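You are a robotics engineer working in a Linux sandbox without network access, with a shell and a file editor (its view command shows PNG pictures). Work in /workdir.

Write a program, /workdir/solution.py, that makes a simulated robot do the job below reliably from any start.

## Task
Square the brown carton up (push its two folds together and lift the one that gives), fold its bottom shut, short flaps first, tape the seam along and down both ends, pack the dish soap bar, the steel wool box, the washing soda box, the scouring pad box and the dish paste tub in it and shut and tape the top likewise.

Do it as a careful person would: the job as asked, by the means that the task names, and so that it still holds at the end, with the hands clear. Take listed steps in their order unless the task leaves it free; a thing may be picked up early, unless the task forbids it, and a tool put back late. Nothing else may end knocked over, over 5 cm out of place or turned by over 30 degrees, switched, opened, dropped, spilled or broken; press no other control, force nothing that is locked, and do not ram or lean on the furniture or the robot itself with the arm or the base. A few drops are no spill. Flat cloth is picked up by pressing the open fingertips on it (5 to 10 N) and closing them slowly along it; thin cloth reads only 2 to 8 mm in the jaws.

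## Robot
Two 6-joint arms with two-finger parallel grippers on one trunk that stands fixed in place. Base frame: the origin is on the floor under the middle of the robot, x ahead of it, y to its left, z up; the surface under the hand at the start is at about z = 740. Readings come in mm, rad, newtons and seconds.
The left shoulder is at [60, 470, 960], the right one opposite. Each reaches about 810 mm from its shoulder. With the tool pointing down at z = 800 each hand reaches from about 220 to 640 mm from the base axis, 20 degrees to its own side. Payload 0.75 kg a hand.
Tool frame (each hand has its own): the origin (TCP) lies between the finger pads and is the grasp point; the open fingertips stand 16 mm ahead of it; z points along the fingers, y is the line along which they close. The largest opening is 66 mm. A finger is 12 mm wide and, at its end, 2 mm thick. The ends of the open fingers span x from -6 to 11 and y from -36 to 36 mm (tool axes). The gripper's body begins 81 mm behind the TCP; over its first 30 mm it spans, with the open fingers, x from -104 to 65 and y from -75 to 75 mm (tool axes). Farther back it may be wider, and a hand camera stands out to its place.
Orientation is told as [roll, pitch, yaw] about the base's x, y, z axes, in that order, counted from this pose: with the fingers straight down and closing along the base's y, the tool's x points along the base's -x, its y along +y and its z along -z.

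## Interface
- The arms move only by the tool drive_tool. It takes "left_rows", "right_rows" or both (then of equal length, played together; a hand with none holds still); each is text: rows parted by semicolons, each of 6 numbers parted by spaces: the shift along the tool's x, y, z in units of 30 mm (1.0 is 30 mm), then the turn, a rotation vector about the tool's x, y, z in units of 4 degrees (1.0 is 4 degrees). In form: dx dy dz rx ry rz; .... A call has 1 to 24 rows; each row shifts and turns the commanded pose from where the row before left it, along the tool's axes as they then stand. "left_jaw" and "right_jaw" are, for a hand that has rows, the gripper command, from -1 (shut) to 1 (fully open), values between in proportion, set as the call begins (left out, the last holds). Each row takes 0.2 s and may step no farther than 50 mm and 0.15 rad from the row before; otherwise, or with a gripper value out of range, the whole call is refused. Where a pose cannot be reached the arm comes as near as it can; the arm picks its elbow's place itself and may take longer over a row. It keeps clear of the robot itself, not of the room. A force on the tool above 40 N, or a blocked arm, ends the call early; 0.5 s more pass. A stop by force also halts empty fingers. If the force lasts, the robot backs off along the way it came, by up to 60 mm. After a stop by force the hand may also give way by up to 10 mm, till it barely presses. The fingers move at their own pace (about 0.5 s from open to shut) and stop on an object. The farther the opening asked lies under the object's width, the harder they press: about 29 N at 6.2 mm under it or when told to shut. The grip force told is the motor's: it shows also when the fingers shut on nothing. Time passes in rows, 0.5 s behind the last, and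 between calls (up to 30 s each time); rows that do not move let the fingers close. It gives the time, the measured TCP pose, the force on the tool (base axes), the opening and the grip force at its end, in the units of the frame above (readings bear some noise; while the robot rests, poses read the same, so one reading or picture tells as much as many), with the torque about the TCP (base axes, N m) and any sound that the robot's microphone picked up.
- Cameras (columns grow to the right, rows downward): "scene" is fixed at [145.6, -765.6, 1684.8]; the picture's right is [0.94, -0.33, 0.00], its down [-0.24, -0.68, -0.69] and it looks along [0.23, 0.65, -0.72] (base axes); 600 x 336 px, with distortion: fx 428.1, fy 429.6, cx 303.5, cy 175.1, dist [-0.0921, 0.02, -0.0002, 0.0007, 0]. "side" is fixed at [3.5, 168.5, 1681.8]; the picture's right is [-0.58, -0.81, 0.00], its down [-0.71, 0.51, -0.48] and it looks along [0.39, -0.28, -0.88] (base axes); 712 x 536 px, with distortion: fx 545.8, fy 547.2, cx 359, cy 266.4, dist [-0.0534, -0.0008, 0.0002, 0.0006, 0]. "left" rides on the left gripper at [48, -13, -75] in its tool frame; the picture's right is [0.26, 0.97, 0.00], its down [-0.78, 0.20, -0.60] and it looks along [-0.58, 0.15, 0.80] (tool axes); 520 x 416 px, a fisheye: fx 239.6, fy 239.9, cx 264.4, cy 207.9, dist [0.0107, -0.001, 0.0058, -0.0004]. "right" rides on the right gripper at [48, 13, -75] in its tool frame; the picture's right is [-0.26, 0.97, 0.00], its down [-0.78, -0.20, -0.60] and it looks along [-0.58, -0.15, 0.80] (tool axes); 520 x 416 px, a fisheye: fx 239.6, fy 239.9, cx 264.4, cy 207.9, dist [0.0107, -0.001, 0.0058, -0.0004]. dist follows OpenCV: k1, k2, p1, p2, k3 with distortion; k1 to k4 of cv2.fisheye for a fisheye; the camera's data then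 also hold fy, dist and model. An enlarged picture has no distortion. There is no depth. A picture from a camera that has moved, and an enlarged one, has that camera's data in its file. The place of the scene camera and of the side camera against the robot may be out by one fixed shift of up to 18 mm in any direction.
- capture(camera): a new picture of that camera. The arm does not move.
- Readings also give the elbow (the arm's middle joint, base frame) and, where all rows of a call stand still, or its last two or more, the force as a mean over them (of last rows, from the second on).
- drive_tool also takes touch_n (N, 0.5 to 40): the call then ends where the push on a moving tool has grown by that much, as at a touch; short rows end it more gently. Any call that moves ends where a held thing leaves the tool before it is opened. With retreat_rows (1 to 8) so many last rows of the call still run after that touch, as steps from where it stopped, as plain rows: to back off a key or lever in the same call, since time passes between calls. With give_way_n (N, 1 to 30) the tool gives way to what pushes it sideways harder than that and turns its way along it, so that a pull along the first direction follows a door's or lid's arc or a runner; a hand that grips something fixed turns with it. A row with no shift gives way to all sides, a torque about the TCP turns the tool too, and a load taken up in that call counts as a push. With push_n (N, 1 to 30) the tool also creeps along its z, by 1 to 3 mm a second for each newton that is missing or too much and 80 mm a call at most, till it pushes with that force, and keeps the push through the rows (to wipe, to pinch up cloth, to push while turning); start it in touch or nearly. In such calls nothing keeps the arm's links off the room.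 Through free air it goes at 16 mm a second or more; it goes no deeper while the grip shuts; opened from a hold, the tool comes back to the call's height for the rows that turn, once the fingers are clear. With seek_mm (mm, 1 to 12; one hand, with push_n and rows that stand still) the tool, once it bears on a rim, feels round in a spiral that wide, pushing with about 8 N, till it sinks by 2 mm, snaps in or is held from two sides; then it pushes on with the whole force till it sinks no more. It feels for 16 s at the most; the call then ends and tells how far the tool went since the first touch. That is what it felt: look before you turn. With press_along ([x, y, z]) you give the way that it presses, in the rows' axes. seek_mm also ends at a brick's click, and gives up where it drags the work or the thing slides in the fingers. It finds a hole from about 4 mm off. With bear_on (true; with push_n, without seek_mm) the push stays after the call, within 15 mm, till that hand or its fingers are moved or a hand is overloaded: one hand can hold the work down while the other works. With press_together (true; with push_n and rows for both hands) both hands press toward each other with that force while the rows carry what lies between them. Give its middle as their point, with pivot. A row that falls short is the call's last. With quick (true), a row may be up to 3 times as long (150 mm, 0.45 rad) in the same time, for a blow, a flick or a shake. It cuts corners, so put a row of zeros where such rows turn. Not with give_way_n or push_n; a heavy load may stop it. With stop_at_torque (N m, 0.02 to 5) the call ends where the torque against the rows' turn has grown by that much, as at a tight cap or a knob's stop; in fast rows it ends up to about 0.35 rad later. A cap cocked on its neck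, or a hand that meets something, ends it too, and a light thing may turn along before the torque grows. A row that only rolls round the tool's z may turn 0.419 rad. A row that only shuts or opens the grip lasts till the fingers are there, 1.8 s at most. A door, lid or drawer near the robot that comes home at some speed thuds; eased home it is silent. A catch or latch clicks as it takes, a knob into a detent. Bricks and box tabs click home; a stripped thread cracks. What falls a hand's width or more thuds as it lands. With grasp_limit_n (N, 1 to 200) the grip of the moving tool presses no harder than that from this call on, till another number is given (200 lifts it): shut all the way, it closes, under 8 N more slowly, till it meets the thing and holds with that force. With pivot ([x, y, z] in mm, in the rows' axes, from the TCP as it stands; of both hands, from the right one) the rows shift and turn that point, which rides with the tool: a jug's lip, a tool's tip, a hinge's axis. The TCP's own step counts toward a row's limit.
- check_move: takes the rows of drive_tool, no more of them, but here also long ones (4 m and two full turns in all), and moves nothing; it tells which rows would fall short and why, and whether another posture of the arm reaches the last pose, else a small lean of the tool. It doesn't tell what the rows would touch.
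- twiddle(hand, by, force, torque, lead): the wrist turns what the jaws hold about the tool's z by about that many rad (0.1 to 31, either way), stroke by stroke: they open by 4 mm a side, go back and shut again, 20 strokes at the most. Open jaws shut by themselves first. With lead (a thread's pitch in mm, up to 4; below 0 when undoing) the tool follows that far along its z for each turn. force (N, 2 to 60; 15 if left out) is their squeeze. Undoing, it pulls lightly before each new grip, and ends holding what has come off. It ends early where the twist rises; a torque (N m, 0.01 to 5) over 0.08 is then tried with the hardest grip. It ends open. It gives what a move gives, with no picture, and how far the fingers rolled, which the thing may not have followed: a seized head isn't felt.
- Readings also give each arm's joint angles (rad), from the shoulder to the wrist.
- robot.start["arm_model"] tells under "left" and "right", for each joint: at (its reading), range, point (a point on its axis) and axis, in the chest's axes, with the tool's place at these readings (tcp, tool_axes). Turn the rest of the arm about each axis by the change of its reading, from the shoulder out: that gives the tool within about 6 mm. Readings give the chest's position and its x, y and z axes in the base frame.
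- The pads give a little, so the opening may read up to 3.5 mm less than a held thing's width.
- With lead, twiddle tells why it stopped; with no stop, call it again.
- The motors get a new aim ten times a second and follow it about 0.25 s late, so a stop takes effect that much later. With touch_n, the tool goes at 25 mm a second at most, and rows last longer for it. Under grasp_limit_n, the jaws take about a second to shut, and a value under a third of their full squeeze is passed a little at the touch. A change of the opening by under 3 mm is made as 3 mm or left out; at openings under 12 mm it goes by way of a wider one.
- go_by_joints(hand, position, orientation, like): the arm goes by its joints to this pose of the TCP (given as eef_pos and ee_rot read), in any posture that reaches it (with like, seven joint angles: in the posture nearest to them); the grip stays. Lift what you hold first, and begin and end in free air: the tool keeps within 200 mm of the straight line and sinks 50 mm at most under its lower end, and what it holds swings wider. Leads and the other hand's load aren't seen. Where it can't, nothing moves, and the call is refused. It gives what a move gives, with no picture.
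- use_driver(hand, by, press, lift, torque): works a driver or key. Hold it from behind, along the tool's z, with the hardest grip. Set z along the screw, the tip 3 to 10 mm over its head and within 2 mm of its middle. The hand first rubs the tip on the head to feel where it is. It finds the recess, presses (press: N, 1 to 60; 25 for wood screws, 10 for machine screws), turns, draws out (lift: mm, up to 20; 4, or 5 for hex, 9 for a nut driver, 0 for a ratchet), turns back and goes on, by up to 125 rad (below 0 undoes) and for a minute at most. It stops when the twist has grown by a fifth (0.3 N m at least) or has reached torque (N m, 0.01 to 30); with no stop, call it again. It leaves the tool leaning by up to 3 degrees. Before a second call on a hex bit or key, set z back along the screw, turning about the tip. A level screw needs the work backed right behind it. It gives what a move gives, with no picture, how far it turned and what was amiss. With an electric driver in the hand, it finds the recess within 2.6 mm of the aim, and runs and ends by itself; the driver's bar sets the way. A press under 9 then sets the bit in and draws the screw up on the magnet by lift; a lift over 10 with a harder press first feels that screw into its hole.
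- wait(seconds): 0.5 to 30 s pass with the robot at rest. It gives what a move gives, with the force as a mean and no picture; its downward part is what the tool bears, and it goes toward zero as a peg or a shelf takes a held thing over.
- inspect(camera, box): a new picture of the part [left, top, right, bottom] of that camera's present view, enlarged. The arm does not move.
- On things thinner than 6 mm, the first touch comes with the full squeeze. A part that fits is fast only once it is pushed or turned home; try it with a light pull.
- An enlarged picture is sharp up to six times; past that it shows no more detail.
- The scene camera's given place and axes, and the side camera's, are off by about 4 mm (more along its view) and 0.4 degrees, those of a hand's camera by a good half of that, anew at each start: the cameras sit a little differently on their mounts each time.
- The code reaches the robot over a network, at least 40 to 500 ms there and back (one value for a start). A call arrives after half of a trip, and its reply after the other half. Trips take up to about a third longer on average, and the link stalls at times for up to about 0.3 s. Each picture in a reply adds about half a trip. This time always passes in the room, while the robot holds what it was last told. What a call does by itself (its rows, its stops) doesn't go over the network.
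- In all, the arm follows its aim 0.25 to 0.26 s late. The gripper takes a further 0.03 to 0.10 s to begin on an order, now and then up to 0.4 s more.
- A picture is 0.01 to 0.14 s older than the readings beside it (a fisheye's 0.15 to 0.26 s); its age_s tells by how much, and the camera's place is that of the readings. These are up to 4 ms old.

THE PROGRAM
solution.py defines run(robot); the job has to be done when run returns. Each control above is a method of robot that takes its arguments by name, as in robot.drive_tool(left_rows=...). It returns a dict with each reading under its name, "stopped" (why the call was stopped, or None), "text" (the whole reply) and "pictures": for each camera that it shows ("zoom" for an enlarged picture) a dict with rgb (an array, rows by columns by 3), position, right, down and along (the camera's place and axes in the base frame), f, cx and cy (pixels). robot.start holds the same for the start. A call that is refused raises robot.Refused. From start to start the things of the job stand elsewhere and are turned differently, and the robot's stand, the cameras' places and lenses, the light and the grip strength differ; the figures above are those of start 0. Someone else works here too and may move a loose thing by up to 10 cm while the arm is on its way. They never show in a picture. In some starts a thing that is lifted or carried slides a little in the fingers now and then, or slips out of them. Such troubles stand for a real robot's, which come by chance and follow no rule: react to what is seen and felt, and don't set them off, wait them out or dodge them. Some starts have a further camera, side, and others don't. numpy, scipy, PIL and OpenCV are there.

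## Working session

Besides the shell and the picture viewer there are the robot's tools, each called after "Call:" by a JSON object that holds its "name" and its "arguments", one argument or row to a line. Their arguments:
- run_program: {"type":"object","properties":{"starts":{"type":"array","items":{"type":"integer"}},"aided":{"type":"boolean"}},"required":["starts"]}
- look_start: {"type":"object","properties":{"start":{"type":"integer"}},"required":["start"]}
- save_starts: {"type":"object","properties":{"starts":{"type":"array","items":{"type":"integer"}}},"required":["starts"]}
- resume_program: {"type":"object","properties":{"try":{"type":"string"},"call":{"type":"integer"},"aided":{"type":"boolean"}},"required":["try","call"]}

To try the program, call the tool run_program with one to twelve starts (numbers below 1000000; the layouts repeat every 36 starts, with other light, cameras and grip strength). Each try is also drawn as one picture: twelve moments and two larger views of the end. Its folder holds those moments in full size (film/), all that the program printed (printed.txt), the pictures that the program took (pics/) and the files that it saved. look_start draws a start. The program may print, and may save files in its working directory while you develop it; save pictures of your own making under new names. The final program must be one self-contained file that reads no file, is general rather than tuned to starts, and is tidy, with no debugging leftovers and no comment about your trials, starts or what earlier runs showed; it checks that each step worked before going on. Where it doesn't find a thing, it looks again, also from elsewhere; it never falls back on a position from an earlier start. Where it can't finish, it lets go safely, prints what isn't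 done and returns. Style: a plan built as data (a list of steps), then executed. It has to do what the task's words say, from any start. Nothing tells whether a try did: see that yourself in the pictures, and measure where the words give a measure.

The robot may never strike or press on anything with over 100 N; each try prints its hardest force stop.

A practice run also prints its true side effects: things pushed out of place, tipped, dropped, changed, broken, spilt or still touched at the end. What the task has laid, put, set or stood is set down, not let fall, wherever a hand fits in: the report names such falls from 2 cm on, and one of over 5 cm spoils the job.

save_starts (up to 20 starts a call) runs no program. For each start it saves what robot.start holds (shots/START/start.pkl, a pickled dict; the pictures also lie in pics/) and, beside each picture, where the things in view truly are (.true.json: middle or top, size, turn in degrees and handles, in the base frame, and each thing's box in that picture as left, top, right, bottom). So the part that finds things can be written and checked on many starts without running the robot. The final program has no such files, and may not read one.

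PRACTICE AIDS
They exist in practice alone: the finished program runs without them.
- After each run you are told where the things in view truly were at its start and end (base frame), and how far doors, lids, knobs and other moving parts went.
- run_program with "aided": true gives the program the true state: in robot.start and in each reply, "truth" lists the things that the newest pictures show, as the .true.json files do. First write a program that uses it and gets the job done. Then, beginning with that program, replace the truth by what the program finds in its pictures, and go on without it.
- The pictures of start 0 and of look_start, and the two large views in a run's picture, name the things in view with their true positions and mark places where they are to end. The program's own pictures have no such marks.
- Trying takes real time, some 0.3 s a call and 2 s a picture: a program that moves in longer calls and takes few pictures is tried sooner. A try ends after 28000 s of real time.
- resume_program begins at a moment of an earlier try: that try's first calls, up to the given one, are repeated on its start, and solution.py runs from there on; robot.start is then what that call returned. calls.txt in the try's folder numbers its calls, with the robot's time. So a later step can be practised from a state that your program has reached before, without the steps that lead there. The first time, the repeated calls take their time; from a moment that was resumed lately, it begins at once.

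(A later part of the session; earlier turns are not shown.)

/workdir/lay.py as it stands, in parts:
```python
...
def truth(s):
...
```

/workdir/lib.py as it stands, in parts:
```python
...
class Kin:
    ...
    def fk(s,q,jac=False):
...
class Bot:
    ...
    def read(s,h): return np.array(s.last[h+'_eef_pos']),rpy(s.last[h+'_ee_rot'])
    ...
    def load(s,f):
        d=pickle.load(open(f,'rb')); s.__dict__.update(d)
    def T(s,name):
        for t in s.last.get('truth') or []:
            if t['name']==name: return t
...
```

View /workdir/v/l0.png

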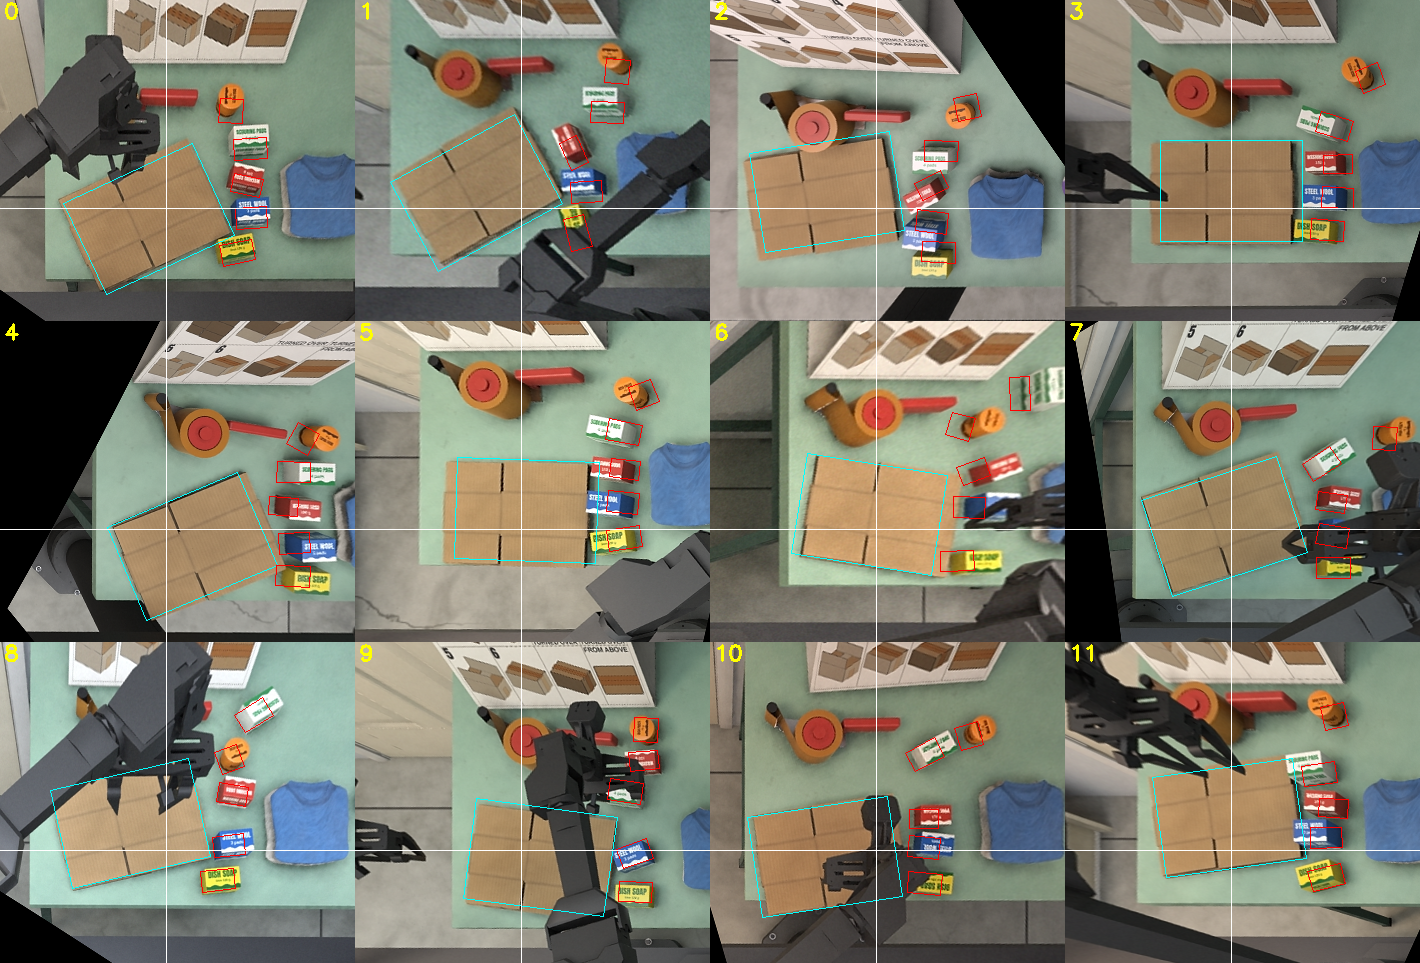

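```bash
cd /workdir
python3 - <<'EOF'
import pickle,numpy as np,json,glob
np.set_printoptions(precision=4,suppress=True,linewidth=170)
st=pickle.load(open('shots/20/start.pkl','rb'))
for h in('left','right'):
    m=st['arm_model'][h]
    for k in m: print(h,k,np.array(m[k]).round(4).tolist())
print([k for k in st])
from lay import truth
print(set(truth(s)['dish soap bar']['centre'][2] for s in range(36)))
for s in range(0,36):
    st=pickle.load(open(f'shots/{s}/start.pkl','rb')); P=st['pictures']
    print(s,[(k,np.array(P[k]['position']).round().astype(int).tolist(),round(P[k]['f'])) for k in P if k in('scene','side')],np.round(st['left_eef_pos']).tolist(),np.round(st['right_eef_pos']).tolist(),st['chest position'] if s<2 else '')
EOF
```

```text
left at [0.8011, 0.4918, 0.0, 1.1701, 0.0019, 1.4933, 0.7974]
left range [[-3.0543, 3.0543], [-1.8151, 1.2217], [0.0, 0.0], [0.0349, 3.1067], [-3.0543, 3.0543], [-1.8326, 2.1991], [-3.0543, 3.0543]]
left point [[60.0, 470.0, -48.0], [60.0, 470.0, 0.0], [60.0, 470.0, 0.0], [195.1, 330.5, 236.3], [333.7, 187.5, 218.1], [403.0, 116.0, 209.0], [401.9, 116.9, 104.3]]
left axis [[0.0, 0.0, -1.0], [0.7182, 0.6959, 0.0], [0.0, 0.0, 0.0], [0.7182, 0.6959, 0.0], [-0.693, 0.7152, 0.0911], [0.7181, 0.696, -0.0019], [0.0109, -0.0085, 0.9999]]Traceback (most recent call last):
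  File "<stdin>", line 6, in <module>
numpy._core._exceptions._UFuncOutputCastingError: Cannot cast ufunc 'multiply' output from dtype('float64') to dtype('bool') with casting rule 'same_kind'
```

```bash
cd /workdir && python3 - <<'EOF'
import pickle,numpy as np,json,glob
from lib import *
np.set_printoptions(precision=3,suppress=True,linewidth=170)
st=pickle.load(open('shots/20/start.pkl','rb'))
print([k for k in st], list(st['arm_model']['left']))
for h in('left','right'):
    k=Kin(st,h); p,R,J,P=k.fk(np.zeros(6),True); print(h,'p',p,'R',R.round(3).tolist(),'P',P.round(1).tolist(),'X',J[3:].T.round(3).tolist(), k.rng.tolist())
from lay import truth
print(set(truth(s)['dish soap bar']['centre'][2] for s in range(36)))
for s in range(0,36):
    st=pickle.load(open(f'shots/{s}/start.pkl','rb')); P=st['pictures']
    print(s,*[f"{k}{np.array(P[k]['position']).round().astype(int).tolist()} f{round(P[k]['f'])}" for k in P if k in('scene','side')],*[np.round(st[h+'_eef_pos']).astype(int).tolist() for h in('left','right')],np.round(st['arm_model']['left']['point'][1]).astype(int).tolist(),round(st['chest position'][2]))
EOF
```

```text
['stopped', 'text', 't', 'left_eef_pos', 'left_ee_rot', 'left_force', 'left_moment', 'left_grip_width', 'left_grasp_force', 'left_joint angles', 'left_elbow', 'right_eef_pos', 'right_ee_rot', 'right_force', 'right_moment', 'right_grip_width', 'right_grasp_force', 'right_joint angles', 'right_elbow', 'chest position', 'chest axes', 'pictures', 'arm_model'] ['at', 'range', 'point', 'axis', 'slides', 'tcp', 'tool_axes']
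left p [ 119.557  470.011 1759.68 ] R [[1.0, 0.001, -0.001], [-0.001, 1.0, -0.0], [0.001, 0.0, 1.0]] P [[60.0, 470.0, 912.0], [60.0, 470.0, 960.0], [119.6, 469.9, 1260.0], [119.6, 470.0, 1460.0], [119.6, 470.0, 1560.0], [119.6, 470.0, 1664.7]] X [[0.0, 0.0, -1.0], [0.0, 1.0, 0.0], [0.0, 1.0, 0.0], [-0.0, -0.0, -1.0], [0.0, 1.0, 0.0], [-0.0, 0.0, -1.0]] [[-3.05433, 3.05433], [-1.81514, 1.22173], [0.03491, 3.10669], [-3.05433, 3.05433], [-1.8326, 2.19911], [-3.05433, 3.05433]]
right p [ 119.515 -469.991 1759.736] R [[1.0, -0.001, -0.001], [0.001, 1.0, -0.0], [0.001, 0.0, 1.0]] P [[60.0, -470.0, 911.9], [60.0, -470.0, 960.0], [119.5, -470.1, 1260.0], [119.6, -470.0, 1460.0], [119.6, -470.0, 1560.0], [119.6, -470.1, 1664.7]] X [[0.0, 0.0, 1.0], [-0.0, 1.0, 0.0], [-0.0, 1.0, 0.0], [0.0, -0.0, 1.0], [-0.0, 1.0, 0.0], [-0.0, -0.0, 1.0]] [[-3.05433, 3.05433], [-1.81514, 1.22173], [0.03491, 3.10669], [-3.05433, 3.05433], [-1.8326, 2.19911], [-3.05433, 3.05433]]
{755.0}
0 scene[146, -766, 1685] f428 side[4, 168, 1682] f546 [324, 143, 1046] [304, -739, 1015] [60, 470, 0] 960
1 scene[180, -726, 1690] f428 side[-94, -1290, 2138] f683 [325, 139, 991] [330, -713, 1016] [60, 470, 0] 960
2 scene[255, 675, 1438] f360 side[776, -521, 1437] f513 [326, 138, 1042] [322, -149, 1025] [60, 470, 0] 960
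3 scene[371, 651, 1323] f388 side[252, -745, 1446] f558 [339, 103, 1028] [355, -220, 1066] [60, 470, 0] 960
4 scene[81, 245, 1595] f335 side[713, 431, 1436] f585 [353, 32, 1030] [362, -429, 1010] [60, 470, 0] 960
5 scene[414, 581, 1395] f372 side[254, -976, 1618] f683 [341, 96, 1025] [280, -761, 1064] [60, 470, 0] 960
6 scene[224, 636, 1408] f390 side[61, 1236, 1827] f683 [340, 100, 998] [367, -202, 1030] [60, 470, 0] 960
7 scene[159, -877, 1793] f428 side[330, 486, 1536] f526 [350, 55, 1030] [438, -348, 1029] [60, 470, 0] 960
8 scene[173, -828, 1627] f428 side[-30, 262, 1624] f628 [332, 123, 1042] [330, -711, 978] [60, 470, 0] 960
9 scene[-123, 380, 1865] f428 side[150, -778, 1864] f683 [349, 59, 991] [464, -352, 978] [60, 470, 0] 960
10 scene[136, -668, 1704] f428 side[303, 355, 1702] f427 [324, 142, 992] [349, -690, 1010] [60, 470, 0] 960
11 scene[63, 907, 1529] f428 side[31, -988, 1529] f683 [342, 89, 986] [431, -267, 978] [60, 470, 0] 960
12 scene[424, 607, 1388] f344 side[452, -998, 1516] f683 [333, 121, 992] [319, -726, 1060] [60, 470, 0] 960
13 scene[148, 707, 1336] f400 side[-107, 1307, 1707] f683 [330, 128, 1037] [376, -184, 1009] [60, 470, 0] 960
14 scene[31, 1013, 1560] f428 side[-237, 1729, 2035] f683 [318, 156, 1052] [339, -100, 1029] [60, 470, 0] 960
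15 scene[18, -690, 1658] f329 side[346, 426, 1657] f450 [384, 166, 981] [337, -704, 994] [60, 470, 0] 960
16 scene[151, 877, 1549] f428 side[-267, -1274, 2091] f683 [336, 112, 1021] [311, -732, 1008] [60, 470, 0] 960
17 scene[330, 498, 1512] f366 side[293, -798, 1364] f552 [274, 97, 1063] [344, -239, 1052] [60, 470, 0] 960
18 scene[-327, 469, 1702] f428 side[-26, -1426, 2050] f683 [371, 193, 1023] [322, -723, 1064] [60, 470, 0] 960
19 scene[307, 611, 1381] f368 side[142, -1041, 1576] f683 [289, 21, 1068] [359, -215, 1034] [60, 470, 0] 960
20 scene[256, 715, 1771] f428 side[822, 499, 1380] f578 [401, 118, 969] [431, -304, 969] [60, 470, 0] 960
21 scene[67, 697, 1331] f426 side[-476, -923, 1922] f683 [376, 182, 987] [333, -119, 1018] [60, 470, 0] 960
22 scene[241, 495, 1506] f327 side[833, 403, 1506] f467 [339, 101, 1040] [296, -744, 959] [60, 470, 0] 960
23 scene[18, 295, 1562] f324 side[17, 856, 2138] f683 [335, 116, 1008] [311, -170, 1062] [60, 470, 0] 960
24 scene[220, -604, 1484] f428 side[283, 630, 1513] f518 [384, 241, 1024] [284, -58, 1068] [60, 470, 0] 960
25 scene[-111, 341, 1540] f370 side[116, -798, 1694] f482 [362, 209, 978] [414, -772, 971] [60, 470, 0] 960
26 scene[365, 643, 1406] f373 side[60, -961, 1610] f683 [274, 94, 1061] [314, -162, 1055] [60, 470, 0] 960
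27 scene[395, 532, 1369] f332 side[-339, 1371, 2116] f683 [340, 100, 988] [283, -757, 1024] [60, 470, 0] 960
28 scene[139, 714, 1762] f428 side[24, -459, 1570] f601 [336, 112, 1032] [340, -244, 1006] [60, 470, 0] 960
29 scene[392, 644, 1416] f388 side[115, -986, 1619] f683 [349, 58, 1018] [352, -225, 1058] [60, 470, 0] 960
30 scene[-144, -870, 2177] f428 side[681, 384, 1584] f528 [327, 135, 1001] [359, -214, 1053] [60, 470, 0] 960
31 scene[248, 622, 1406] f297 side[16, 1675, 2037] f683 [316, 159, 1045] [331, -712, 1039] [60, 470, 0] 960
32 scene[406, 639, 1430] f395 side[109, -942, 1642] f683 [335, 116, 1031] [362, -208, 998] [60, 470, 0] 960
33 scene[272, -796, 1666] f428 side[331, 639, 1422] f454 [355, 220, 1057] [346, -695, 1054] [60, 470, 0] 960
34 scene[354, 632, 1533] f340 side[205, -829, 1781] f683 [358, 216, 1064] [335, -116, 998] [60, 470, 0] 960
35 scene[212, -740, 1387] f428 side[9, -1326, 1808] f683 [347, 69, 1018] [432, -267, 990] [60, 470, 0] 960
```

```bash
mkdir -p /workdir/src && cd /workdir && cat > src/a_geometry.py <<'EOF'
"""Square up a flat carton, tape its bottom, pack five things in it and tape its top."""
import cv2
import numpy as np

# ---------------------------------------------------------------- geometry

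X, Y, Z = np.eye(3)
TABLE = 740.0
HANDS = ("left", "right")


class Trouble(Exception):
    """A step cannot go on."""


def vec(*values):
    return np.array(values, float)


def unit(v):
    return np.asarray(v, float) / np.linalg.norm(v)


def sin(degrees):
    return np.sin(np.radians(degrees))


def cos(degrees):
    return np.cos(np.radians(degrees))


def wrap(degrees, period=360):
    return (degrees + period / 2) % period - period / 2


def heading(degrees):
    return vec(cos(degrees), sin(degrees), 0)


def bearing(v):
    return np.degrees(np.arctan2(v[1], v[0]))


def at_height(p, z):
    return vec(p[0], p[1], z)


def rot_exp(v):
    return cv2.Rodrigues(np.asarray(v, float))[0]


def rot_log(R):
    v = vec(R[2, 1] - R[1, 2], R[0, 2] - R[2, 0], R[1, 0] - R[0, 1]) / 2
    s, c = np.linalg.norm(v), (np.trace(R) - 1) / 2
    if s < 1e-6:
        return v if c > 0 else cv2.Rodrigues(R)[0].ravel()
    return v * np.arctan2(s, c) / s


def turn(axis, degrees):
    return rot_exp(unit(axis) * np.radians(degrees))


def about_y(a):
    c, s = np.cos(a), np.sin(a)
    return np.array([[c, 0, s], [0, 1, 0], [-s, 0, c]])


def about_z(a):
    c, s = np.cos(a), np.sin(a)
    return np.array([[c, -s, 0], [s, c, 0], [0, 0, 1]])


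def tool_frame(fingers, closing):
    """The hand's axes, given the way its fingers point and the line along which they close."""
    z = unit(fingers)
    y = unit(closing - z * (closing @ z))
    return np.c_[np.cross(y, z), y, z]


def pointing(azimuth, dip):
    """An upright hand whose fingers point toward the azimuth, dipped below the level."""
    return tool_frame(heading(azimuth) * cos(dip) - Z * sin(dip), heading(azimuth + 90))


EOF
cat > src/b_arms.py <<'EOF'
# ---------------------------------------------------------------- arms

TIP = vec(3, 0, 16)                                    # fingertips in the tool frame
JOINT_STIFFNESS = vec(150, 200, 350, 55, 150, 20)      # N m / rad
JOINT_LAG = vec(2.5, 8, 7, 1, 4, 2) / 1000             # rad lost to friction
NO_PUSH = np.zeros(6)


class Arm:
    """Kinematics of one arm, and what it was last told."""

    def __init__(self, name, start):
        model = start["arm_model"][name]
        used = [0, 1, 3, 4, 5, 6]
        points = np.array(model["point"])[used]
        self.name = name
        self.shoulder = points[1] + start["chest position"]
        self.limits = np.array(model["range"])[used]
        self.upper = np.linalg.norm(points[2] - points[1])
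        self.fore = np.linalg.norm(points[4] - points[2])
        self.hand = np.linalg.norm(np.array(model["tcp"]) - points[4])
        self.crank = np.arcsin(59.6 / self.upper)      # the upper arm is cranked forward
        self.offset = np.zeros(6)                      # true joint angles less their readings
        self.trim = np.zeros(6)
        self.way = np.zeros(6)                         # the way each joint last moved
        self.push = NO_PUSH
        self.told = self.aim = self.aim_q = None

    def chain(self, q):
        base = about_z(q[0])
        upper = base @ about_y(q[1] + self.crank)
        fore = base @ about_y(q[1] + q[2])
        rolled = fore @ about_z(q[3])
        R = rolled @ about_y(q[4]) @ about_z(q[5])
        elbow = self.shoulder + self.upper * upper[:, 2]
        wrist = elbow + self.fore * fore[:, 2]
        points = [self.shoulder, self.shoulder, elbow, wrist, wrist, wrist]
        axes = [Z, base[:, 1], base[:, 1], fore[:, 2], rolled[:, 1], R[:, 2]]
        return wrist + self.hand * R[:, 2], R, np.array(points), np.array(axes)

    def forward(self, q):
        return self.chain(q)[:2]

    def stretch(self, p, R):
        return np.linalg.norm(p - self.hand * R[:, 2] - self.shoulder)

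    def solutions(self, p, R):
        """Both wrist postures that give the pose, whether or not the joints allow them."""
        w = p - self.hand * R[:, 2] - self.shoulder
        span = min(np.linalg.norm(w), self.upper + self.fore - 1e-6)
        bend = np.arccos((span ** 2 - self.upper ** 2 - self.fore ** 2) / (2 * self.upper * self.fore))
        lead = np.arctan2(self.fore * np.sin(bend), self.upper + self.fore * np.cos(bend))
        q0 = np.arctan2(w[1], w[0])
        q1 = np.arctan2(np.hypot(w[0], w[1]), w[2]) - lead - self.crank
        q2 = bend + self.crank
        M = (about_z(q0) @ about_y(q1 + q2)).T @ R
        pitch = np.arccos(np.clip(M[2, 2], -1, 1))
        return [vec(q0, q1, q2, np.arctan2(s * M[1, 2], s * M[0, 2]), s * pitch,
                    np.arctan2(s * M[2, 1], -s * M[2, 0])) for s in (1, -1)]

    def inverse(self, p, R, near):
        return min(self.solutions(p, R), key=lambda q: abs(q[3] - near[3]) + 3 * abs(q[4] - near[4]))

    def room(self, q):
        """How far (rad) the posture is from the nearest joint limit."""
        return min((q - self.limits[:, 0]).min(), (self.limits[:, 1] - q).min())

    def command(self, q, way, push):
        """The pose to ask for so that the soft joints come to rest at q while the tool exerts push."""
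        p, _, points, axes = self.chain(q)
        torque = np.cross(axes, p - points) @ push[:3] / 1000 + axes @ push[3:]
        load = Y_JOINT * 1.3e-3 * np.hypot(*(points[4] - self.shoulder)[:2]) / 62
        sag = 1.385 * load - Y_JOINT * 4.9e-3
        return self.forward(q - self.offset + (JOINT_LAG + load) * way - sag + self.trim + torque / JOINT_STIFFNESS)


Y_JOINT = vec(0, 1, 0, 0, 0, 0)
EOF
cat > ra.py <<'EOF'
import pickle
exec(open('/workdir/src/a_geometry.py').read()); exec(open('/workdir/src/b_arms.py').read())
np.set_printoptions(precision=2,suppress=True,linewidth=170)
st=pickle.load(open('/workdir/shots/20/start.pkl','rb')); AR={h:Arm(h,st) for h in HANDS}
def scan(h,poses,n=6,br=0):
    a=AR[h]; Q=[];S=[]; q=a.solutions(*poses[0])[br]
    for (p0,R0),(p1,R1) in zip(poses,poses[1:]):
        v=rot_log(R0.T@R1)
        for f in np.linspace(0,1,n):
            p,R=p0+(p1-p0)*f,R0@rot_exp(v*f); q=a.inverse(p,R,q); Q.append(q); S.append(a.stretch(p,R))
    Q=np.array(Q); jump=np.abs(np.diff(Q,axis=0)).max()
    return f'{max(S):.0f}/{abs(Q[:,4]).min():.2f}/{min(a.room(q) for q in Q):+.2f}'+('J' if jump>1 else ' '),Q
def gun(P,d,lean,al,u):
    U=cos(lean)*Z+sin(lean)*d; V=sin(lean)*Z-cos(lean)*d; W=np.cross(V,U); R=tool_frame(-cos(al)*U-sin(al)*W,V)
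    return P+u*U+35.5*V-14*R[:,2],R
EOF
python3 - <<'EOF'
exec(open('/workdir/ra.py').read())
from scipy.spatial.transform import Rotation
for h in HANDS:
    p=np.array(st[h+'_eef_pos']); R=Rotation.from_euler('xyz',st[h+'_ee_rot']).as_matrix()@np.diag([-1,1,-1.]); a=AR[h]
    print(a.upper,a.fore,a.hand,a.solutions(p,R)[0].round(3).tolist(),st[h+'_joint angles'],a.forward(a.solutions(p,R)[0])[0]-p)
for u in(236,195):
  for al in(-45,-56):
    print('u',u,'al',al)
    for C in((400,-60),(385,0),(365,60),(365,95),(315,95)):
      o=[]
      for psi in(-75,-65,-55,-45,-35):
        d=heading(psi); r=[]
        for top in(912,841):
          c=vec(*C,top); W=[(-135,-55,5),(-110,15,5),(-30,14,10),(85,14,45),(112,10,58),(112,-50,62)]
          r.append(scan('right',[gun(c+s*d+z*Z,d,l,al,u) for s,z,l in W])[0])
        o.append(f'{psi}: {r[0]}')
      print('  ',C,' '.join(o))
EOF
```

```text
305.8593631066409 299.9632477487867 199.71827657978625 [-0.801, 0.493, 1.169, -0.001, 1.493, -0.798] [0.801, 0.492, 0.0, 1.169, 0.002, 1.494, 0.798] [0. 0. 0.]
305.8687790540251 300.0067665903554 199.7137201095608 [0.421, 0.201, 1.616, 0.0, 1.335, 0.419] [0.421, 0.201, 0.0, 1.616, 0.002, 1.337, 0.419] [ 0.  0. -0.]
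u 236 al -45
   (400, -60) -75: 619/0.65/+0.16  -65: 592/0.75/+0.59  -55: 567/0.86/+0.73  -45: 567/0.86/+0.47  -35: 632/0.77/+0.03 
   (385, 0) -75: 663/0.56/+0.16  -65: 635/0.70/+0.16  -55: 609/0.83/+0.16  -45: 584/0.94/+0.52  -35: 625/0.86/+0.04 
   (365, 60) -75: 708/0.46/+0.16  -65: 680/0.62/+0.16  -55: 653/0.78/+0.16  -45: 627/0.94/+0.16  -35: 619/1.01/+0.04 
   (365, 95) -75: 738/0.39/+0.16  -65: 710/0.61/+0.16  -55: 682/0.78/+0.16  -45: 655/0.95/+0.16  -35: 631/1.14/+0.03 
   (315, 95) -75: 731/0.33/+0.16  -65: 703/0.54/+0.16  -55: 675/0.69/+0.16  -45: 648/0.85/+0.16  -35: 623/1.01/+0.16 
u 236 al -56
   (400, -60) -75: 591/0.35/+0.60  -65: 561/0.45/+0.80  -55: 532/0.55/+0.82  -45: 526/0.62/+0.59  -35: 591/0.48/+0.29 
   (385, 0) -75: 637/0.29/+0.16  -65: 606/0.40/+0.16  -55: 576/0.52/+0.73  -45: 548/0.62/+0.63  -35: 584/0.57/+0.34 
   (365, 60) -75: 685/0.15/+0.16  -65: 653/0.33/+0.16  -55: 622/0.47/+0.16  -45: 592/0.60/+0.59  -35: 579/0.69/+0.38 
   (365, 95) -75: 716/0.08/+0.16  -65: 683/0.31/+0.16  -55: 651/0.46/+0.16  -45: 621/0.61/+0.16  -35: 594/0.75/+0.32 
   (315, 95) -75: 710/0.01/+0.16  -65: 678/0.23/+0.16  -55: 646/0.39/+0.16  -45: 615/0.53/+0.16  -35: 587/0.66/+0.53 
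u 195 al -45
   (400, -60) -75: 599/0.52/+0.47  -65: 571/0.63/+0.73  -55: 544/0.73/+0.77  -45: 537/0.74/+0.54  -35: 600/0.64/+0.22 
   (385, 0) -75: 644/0.44/+0.16  -65: 616/0.58/+0.16  -55: 588/0.70/+0.64  -45: 562/0.81/+0.58  -35: 595/0.73/+0.26 
   (365, 60) -75: 692/0.33/+0.16  -65: 662/0.50/+0.16  -55: 634/0.66/+0.16  -45: 606/0.81/+0.16  -35: 593/0.87/+0.29 
   (365, 95) -75: 722/0.27/+0.16  -65: 693/0.49/+0.16  -55: 664/0.66/+0.16  -45: 635/0.83/+0.16  -35: 610/0.98/+0.16 
   (315, 95) -75: 715/0.19/+0.16  -65: 686/0.42/+0.16  -55: 657/0.58/+0.16  -45: 628/0.73/+0.16  -35: 602/0.87/+0.40 
u 195 al -56
   (400, -60) -75: 573/0.22/+0.62  -65: 541/0.32/+0.78  -55: 510/0.42/+0.84  -45: 496/0.50/+0.65  -35: 560/0.37/+0.41 
   (385, 0) -75: 620/0.15/+0.16J -65: 588/0.28/+0.54  -55: 556/0.40/+0.72  -45: 526/0.50/+0.67  -35: 555/0.46/+0.44 
   (365, 60) -75: 670/0.04/+0.16  -65: 636/0.22/+0.16  -55: 604/0.36/+0.34  -45: 572/0.48/+0.65  -35: 553/0.58/+0.45 
   (365, 95) -75: 701/0.05/+0.09J -65: 668/0.19/+0.16J -55: 634/0.35/+0.16  -45: 603/0.50/+0.37  -35: 574/0.62/+0.40 
   (315, 95) -75: 696/0.14/+0.04J -65: 662/0.11/+0.16J -55: 629/0.27/+0.16  -45: 597/0.41/+0.50  -35: 567/0.54/+0.57 
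```

```bash
cd /workdir && python3 - <<'EOF'
exec(open('/workdir/ra.py').read())
def carry(h,c,ang,tilt,start=0,sgn=1):
    s=1 if h=='left' else -1; R0=pointing(-90*s,tilt)
    R=turn(Y,ang)@R0@about_z(np.radians(start)); return c+s*103.5*Y-R@vec(3,0,16),R
for C in((441,70),(345,60),(400,-40),(295,90),(400,130)):
    for name,W in(('stand',[(813,0,35),(900,0,30),(900,45,10),(900,90,0),(873,90,0)]),
                  ('over+',[(845,0,35),(900,0,30),(900,45,15),(900,90,0),(900,135,-15),(900,180,-30),(810,180,-35)]),
                  ('over-',[(845,0,35),(900,0,30),(900,-45,15),(900,-90,0),(900,-135,-15),(900,-180,-30),(810,-180,-35)])):
        o=[]
        for h in HANDS:
            for start in((0,180) if name!='stand' else (0,)):
              for br in(0,1):
                t,Q=scan(h,[carry(h,vec(*C,z),a,tl,start) for z,a,tl in W],br=br)
                if 'J' not in t: o.append(f'{h[0]}{start}b{br} {t}')
        print(C,name,*o)
EOF
```

```text
(441, 70) stand l0b0 420/0.92/+0.46  l0b1 420/0.92/+0.36  r0b0 469/0.75/+0.37  r0b1 469/0.75/+0.37 
(441, 70) over+ l0b0 432/0.92/+0.54  l180b1 428/0.92/+0.37  r0b0 481/0.75/+0.44  r180b1 477/0.75/+0.45 
(441, 70) over- l0b1 428/0.92/+0.37  l180b0 432/0.92/+0.54  r0b1 477/0.75/+0.45  r180b0 481/0.75/+0.44 
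(345, 60) stand l0b0 329/0.84/+0.49  l0b1 329/0.84/+0.34  r0b0 382/0.67/+0.51  r0b1 382/0.67/+0.49 
(345, 60) over+ l0b0 342/0.84/+0.62  l180b1 338/0.84/+0.35  r0b0 394/0.66/+0.60  r180b1 390/0.67/+0.52 
(345, 60) over- l0b1 338/0.84/+0.35  l180b0 342/0.84/+0.48  r0b1 390/0.66/+0.52  r180b0 394/0.67/+0.60 
(400, -40) stand l0b0 418/0.74/+0.46  l0b1 418/0.74/+0.46  r0b0 387/0.85/+0.51  r0b1 387/0.85/+0.38 
(400, -40) over+ l0b0 431/0.75/+0.54  l180b1 427/0.74/+0.52  r0b0 400/0.85/+0.59  r180b1 396/0.85/+0.40 
(400, -40) over- l0b1 427/0.75/+0.52  l180b0 431/0.74/+0.54  r0b1 396/0.85/+0.40  r180b0 400/0.85/+0.59 
(295, 90) stand l0b0 273/0.87/+0.32  l0b1 273/0.87/+0.28  r0b0 367/0.60/+0.54  r0b1 367/0.60/+0.51 
(295, 90) over+ l0b0 286/0.85/+0.48  l180b1 282/0.86/+0.30  r0b0 373/0.57/+0.50  r180b1 369/0.58/+0.55 
(295, 90) over- l0b1 282/0.85/+0.28  l180b0 286/0.86/+0.31  r0b1 369/0.57/+0.54  r180b0 373/0.58/+0.50 
(400, 130) stand l0b0 371/0.97/+0.53  l0b1 371/0.97/+0.28  r0b0 468/0.64/+0.37  r0b1 468/0.64/+0.37 
(400, 130) over+ l0b0 383/0.97/+0.62  l180b1 379/0.97/+0.29  r0b0 479/0.64/+0.44  r180b1 475/0.64/+0.45 
(400, 130) over- l0b1 379/0.97/+0.29  l180b0 383/0.97/+0.56  r0b1 475/0.64/+0.45  r180b0 479/0.64/+0.44 
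```

```bash
cd /workdir && cat runs/025_start20/solution.py && tail -12 runs/025_start20/printed.txt | cut -c1-220 && cat runs/028_start20/solution.py && tail -14 runs/028_start20/printed.txt | cut -c1-220; head -3 runs/028_start20/calls.txt | cut -c1-200; cat runs/034_start20/solution.py
```

```text
import sys; sys.path.insert(0,'/workdir')
from lib import *
def edge(P,R,x): return (A(*P)-R@A(x,0,16),R)
def run(robot):
    b=Bot(robot,CAL20); X=441; yA=170
    ez=lambda h,x:(b.pose(h)[0]+b.pose(h)[1]@A(x,0,16))
    def see(tag=''): b.zoomat('side',A(441,0,800),560); print(tag,'L',ez('left',9),b.F('left'),'R',ez('right',-3),b.F('right')); b.angles()
    RL=lambda t:Rx(-t)@frame([0,0,-1],[-1,0,0]); RR=lambda t:Rx(t)@frame([0,0,-1],[-1,0,0])
    L=lambda y,dz=0,t=22:edge([X,y,740+12*sn(t)-3+dz],RL(t),9); R=lambda y,dz=0,t=26:edge([X,y,740+12*sn(t)-3+dz],RR(t),-3)
    b.path(left=[L(yA+10,60)],right=[R(yA-348,160),R(yA-348,60)],jaws={'left':50,'right':50})
    b.path(left=[L(yA+10)],right=[R(yA-348)],step=10,hold=1)
    b.path(left=[L(yA-10)],right=[R(yA-333)],step=5,hold=1); see()
    b.path(left=[L(yA-14),L(yA-17)],right=[R(yA-329,20),R(yA-324,32)],step=5,hold=1); see()
    def st(a,dn=0):
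        y=yA-3-60*min(1,(a-15)/70); B=A(y-200,743.5); C=B+142*A(-cs(a),sn(a)); d=unit(A(y,743.5)-C)
        k=np.interp(a,[15,45,90],[12,8,5]); C=C+k*d-A(0,dn)
        return L(y-k,0,np.interp(a,[35,75],[22,42])),edge([X,*C],RR(np.interp(a,[35,90],[26,35])),-3)
    for aa in([20,28,36,44],[52,60,68,76],[80,84,88]):
        S=[st(a,np.interp(a,[70,88],[0,18])) for a in aa]
        b.path(left=[s[0] for s in S],right=[s[1] for s in S],step=8); see(aa[-1])
    b.dump()
    p,Rl=b.aim['left']; b.path(left=[(p+A(0,40,15),Rl),(p+A(0,170,100),Rl)],step=15); see('left gone')
    for aa in([95,100,110],[120,130,140]):
        b.path(right=[st(a,18)[1] for a in aa],step=8); see(aa[-1])
    b.call('wait',seconds=3)
    b.path(right=[st(a,dn)[1] for a,dn in((130,14),(120,8),(110,2),(100,-4),(90,-10),(80,-30))],step=8); see('back')
    b.rel('right',[0,-60,30]); see('rest')
88 L [448.9 110.  748.2] [-6.5 13.1  6.3] R [447.2 -91.2 884.6] [-5.4 -5.  15.2]
    Kw=88 Kb=0 Lb=0 Rb=-0 Kt=0 Lt=0 Rt=-0 Lw=92 Rw=92 carton[446.0, 9.0, 745.0] yaw-90.0 tilt2
left gone L [440.1 270.3 846.9] [ 6.9 -0.9 -3.7] R [447.3 -90.  884.8] [-4.1 -4.5 15.1]
    Kw=90 Kb=0 Lb=0 Rb=-0 Kt=0 Lt=0 Rt=-0 Lw=90 Rw=90 carton[446.0, 9.0, 742.0] yaw-90.0 tilt0
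110 L [438.9 271.1 847. ] [ 6.6 -1.9 -4. ] R [439.8 -42.  855.2] [-5.5 -5.4  1. ]
    Kw=118 Kb=0 Lb=0 Rb=-0 Kt=0 Lt=0 Rt=-0 Lw=62 Rw=62 carton[442.0, 125.0, 742.0] yaw-91.0 tilt0
140 L [438.4 271.3 847.4] [ 5.5 -1.4 -3.6] R [442.2  17.9 813.3] [-6.6 -7.6  2.5]
    Kw=143 Kb=0 Lb=0 Rb=-0 Kt=0 Lt=0 Rt=-0 Lw=37 Rw=37 carton[441.0, 228.0, 742.0] yaw-90.0 tilt0
back L [438.2 271.8 848.6] [ 3.2 -0.4 -3.4] R [ 440.1 -109.7  909. ] [ 7.6  5.5 -2. ]
    Kw=144 Kb=0 Fb=0 Lb=0 Kt=0 Ft=0 Lt=0 Lw=36 Rw=36 carton[441.0, 229.0, 742.0] yaw-90.0 tilt0
rest L [438.1 271.8 848.7] [ 2.2 -1.1 -3.4] R [ 438.8 -169.7  940.9] [ 7.2  4.1 -1.2]
    Kw=144 Kb=0 Fb=0 Lb=0 Kt=0 Ft=0 Lt=0 Lw=36 Rw=36 carton[441.0, 229.0, 742.0] yaw-90.0 tilt0
import sys; sys.path.insert(0,'/workdir')
from lib import *
import glob
def edge(P,R,x): return (A(*P)-R@A(x,0,16),R)
def run(robot):
    b=Bot(robot,CAL20); X=441; yA=170; b.load(glob.glob('/workdir/runs/025_start20/state_*')[0])
    ez=lambda h,x:(b.pose(h)[0]+b.pose(h)[1]@A(x,0,16))
    def see(tag=''): b.zoomat('side',A(441,0,800),560); print(tag,'R',ez('right',-3),b.F('right'),end=''); b.angles()
    RR=lambda t:Rx(t)@frame([0,0,-1],[-1,0,0])
    def st(a,dn=0,k=5):
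        y=yA-63; B=A(y-200,743.5); C=B+142*A(-cs(a),sn(a)); d=unit(A(y,743.5)-C)
        C=C+k*d-A(0,dn)
        return edge([X,*C],RR(35),-3)
    b.path(right=[st(90,30)],step=8); see('press')
    p,Rl=b.aim['left']; b.path(left=[(p+A(0,40,15),Rl),(p+A(0,170,100),Rl)],step=15); see('left gone')
    RL=Rx(-15)@frame([0,0,-1],[-1,0,0])
    def lt(a,dn): return edge([X+5,-92+45-140*cs(a),747+140*sn(a)-dn],RL,-3)
    b.path(left=[edge([X,270,960],RL,-3),lt(96,-60),lt(96,-10)]); b.path(left=[lt(96,22)],step=8); see('left on'); print(ez('left',-3),b.F('left'))
    b.path(right=[st(94,12),st(94,-15,-15),st(90,-30,-80)],step=8); see('right off'); print(ez('left',-3),b.F('left'))
    for aa in([(100,22),(104,22)],[(110,20),(116,18)],[(124,14),(132,11)],[(138,10)]):
        b.path(left=[lt(*a) for a in aa],step=6); see(aa[-1]); print(ez('left',-3),b.F('left'))
    b.call('wait',seconds=12); see()
    b.dump()
    b.path(left=[lt(a,dn) for a,dn in((130,4),(120,2),(110,0),(100,-4),(90,-10),(90,-30))],step=8); see('back')
right off R [ 439.8 -158.9  961.3] [ 7.   3.  -1.1]    Kw=85 Kb=0 Fb=0 Lb=0 Rb=-0 Kt=0 Ft=0 Rt=-0 Lw=95 Rw=95 carton[446.0, 8.0, 742.0] yaw-90.0 tilt0
[446.  -38.2 887.5] [ 3.9 -4.9  6.1]
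far 599 IKWARN #22 left minq5 1.32 err 0 dq 0.10 q [0.84, 0.95, 0.68, 0.18, 1.32, 2.38]
(104, 22) R [ 439.6 -159.2  961.4] [ 6.8  3.4 -0.6]    Kw=77 Kb=0 Fb=0 Lb=0 Rb=-0 Kt=0 Ft=0 Rt=-0 Lw=103 Rw=103 carton[446.0, 8.0, 742.0] yaw-90.0 tilt0
[446.4 -18.7 884.2] [ 6.1 -9.8 11.4]
(116, 18) R [ 439.4 -159.4  961.6] [ 5.7  3.2 -2.3]    Kw=62 Kb=0 Fb=0 Lb=0 Rb=-0 Kt=0 Ft=0 Rt=-0 Lw=118 Rw=118 carton[448.0, 6.0, 742.0] yaw-90.0 tilt0
[448.4  13.  871.8] [ 5.8 -6.3  7.8]
(132, 11) R [ 439.2 -159.8  961.9] [ 5.3  2.9 -1.8]    Kw=45 Kb=0 Lb=0 Rb=-0 Kt=0 Lt=0 Rt=-0 Lw=135 Rw=135 carton[445.0, 3.0, 742.0] yaw-91.0 tilt0
[445.8  44.9 846.7] [ 9.5 -9.5  1.2]
(138, 10) R [ 439.1 -159.9  962.1] [ 7.4  2.7 -0.9]    Kw=45 Kb=0 Lb=0 Rb=-0 Kt=0 Lt=0 Rt=-0 Lw=135 Rw=135 carton[445.0, 7.0, 742.0] yaw-91.0 tilt0
[445.7  49.2 846.6] [  7.4 -10.4   5.9]
 R [ 438.4 -160.4  963.6] [ 2.6  1.6 -1.2]    Kw=45 Kb=0 Lb=-0 Rb=0 Kt=0 Lt=-0 Rt=0 Lw=135 Rw=135 carton[445.0, 9.0, 742.0] yaw-91.0 tilt0
far 626 IKWARN #32 left minq5 1.07 err 18 dq 0.25 q [0.88, 1.04, 0.33, 0.16, 1.55, 2.46]
back R [ 438.6 -160.7  964.4] [ 1.9  1.6 -0.5]    Kw=88 Kb=0 Fb=0 Lb=-0 Rb=0 Kt=0 Lt=-0 Rt=0 Lw=92 Rw=92 carton[446.0, 5.0, 742.0] yaw-91.0 tilt0
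1 4.8 s drive_tool
2 6.8 s drive_tool
3 8.4 s drive_tool
import sys; sys.path.insert(0,'/workdir')
from dev import *
def run(robot):
    b=resume(robot,'/workdir/runs/032_start20/state_85.pkl')
    c=A(392,5,908); Y=A(0,1,0); C=(390,5,900)
    def hands(th,r,off,lean):
        out={}
        for h,s in(('left',1),('right',-1)):
            R=Rx(-s*lean)@R0; n=s*Y*cs(th)+Z*sn(th); d=-s*Y*sn(th)+Z*cs(th)
            out[h]=tip(c+s*101.75*Y+r*d+(off+3)*n,R)
        return out
    def seq(L,**k):
        H=[hands(*l) for l in L]; return b.path(left=[h['left'] for h in H],right=[h['right'] for h in H],**k)
    for top,off,wait in((135,0,30),(135,-10,30),(135,-20,30),(135,-10,120)):
        seq([(t,36,0,np.interp(t,[60,120],[25,10])) for t in(60,80,100,120)]+[(135,36,off,10)],step=10,hold=2); see(b,C,450,f'at {top} {off}')
        for _ in range(wait//30): b.call('wait',seconds=30)
        see(b,C,450,'held')
        seq([(t,36,4,np.interp(t,[60,120],[25,10])) for t in(120,100,80,60,40)],step=10,hold=2); see(b,C,450,'rest')
    b.call('wait',seconds=30); see(b,C,450,'later')
    b.dump()
```

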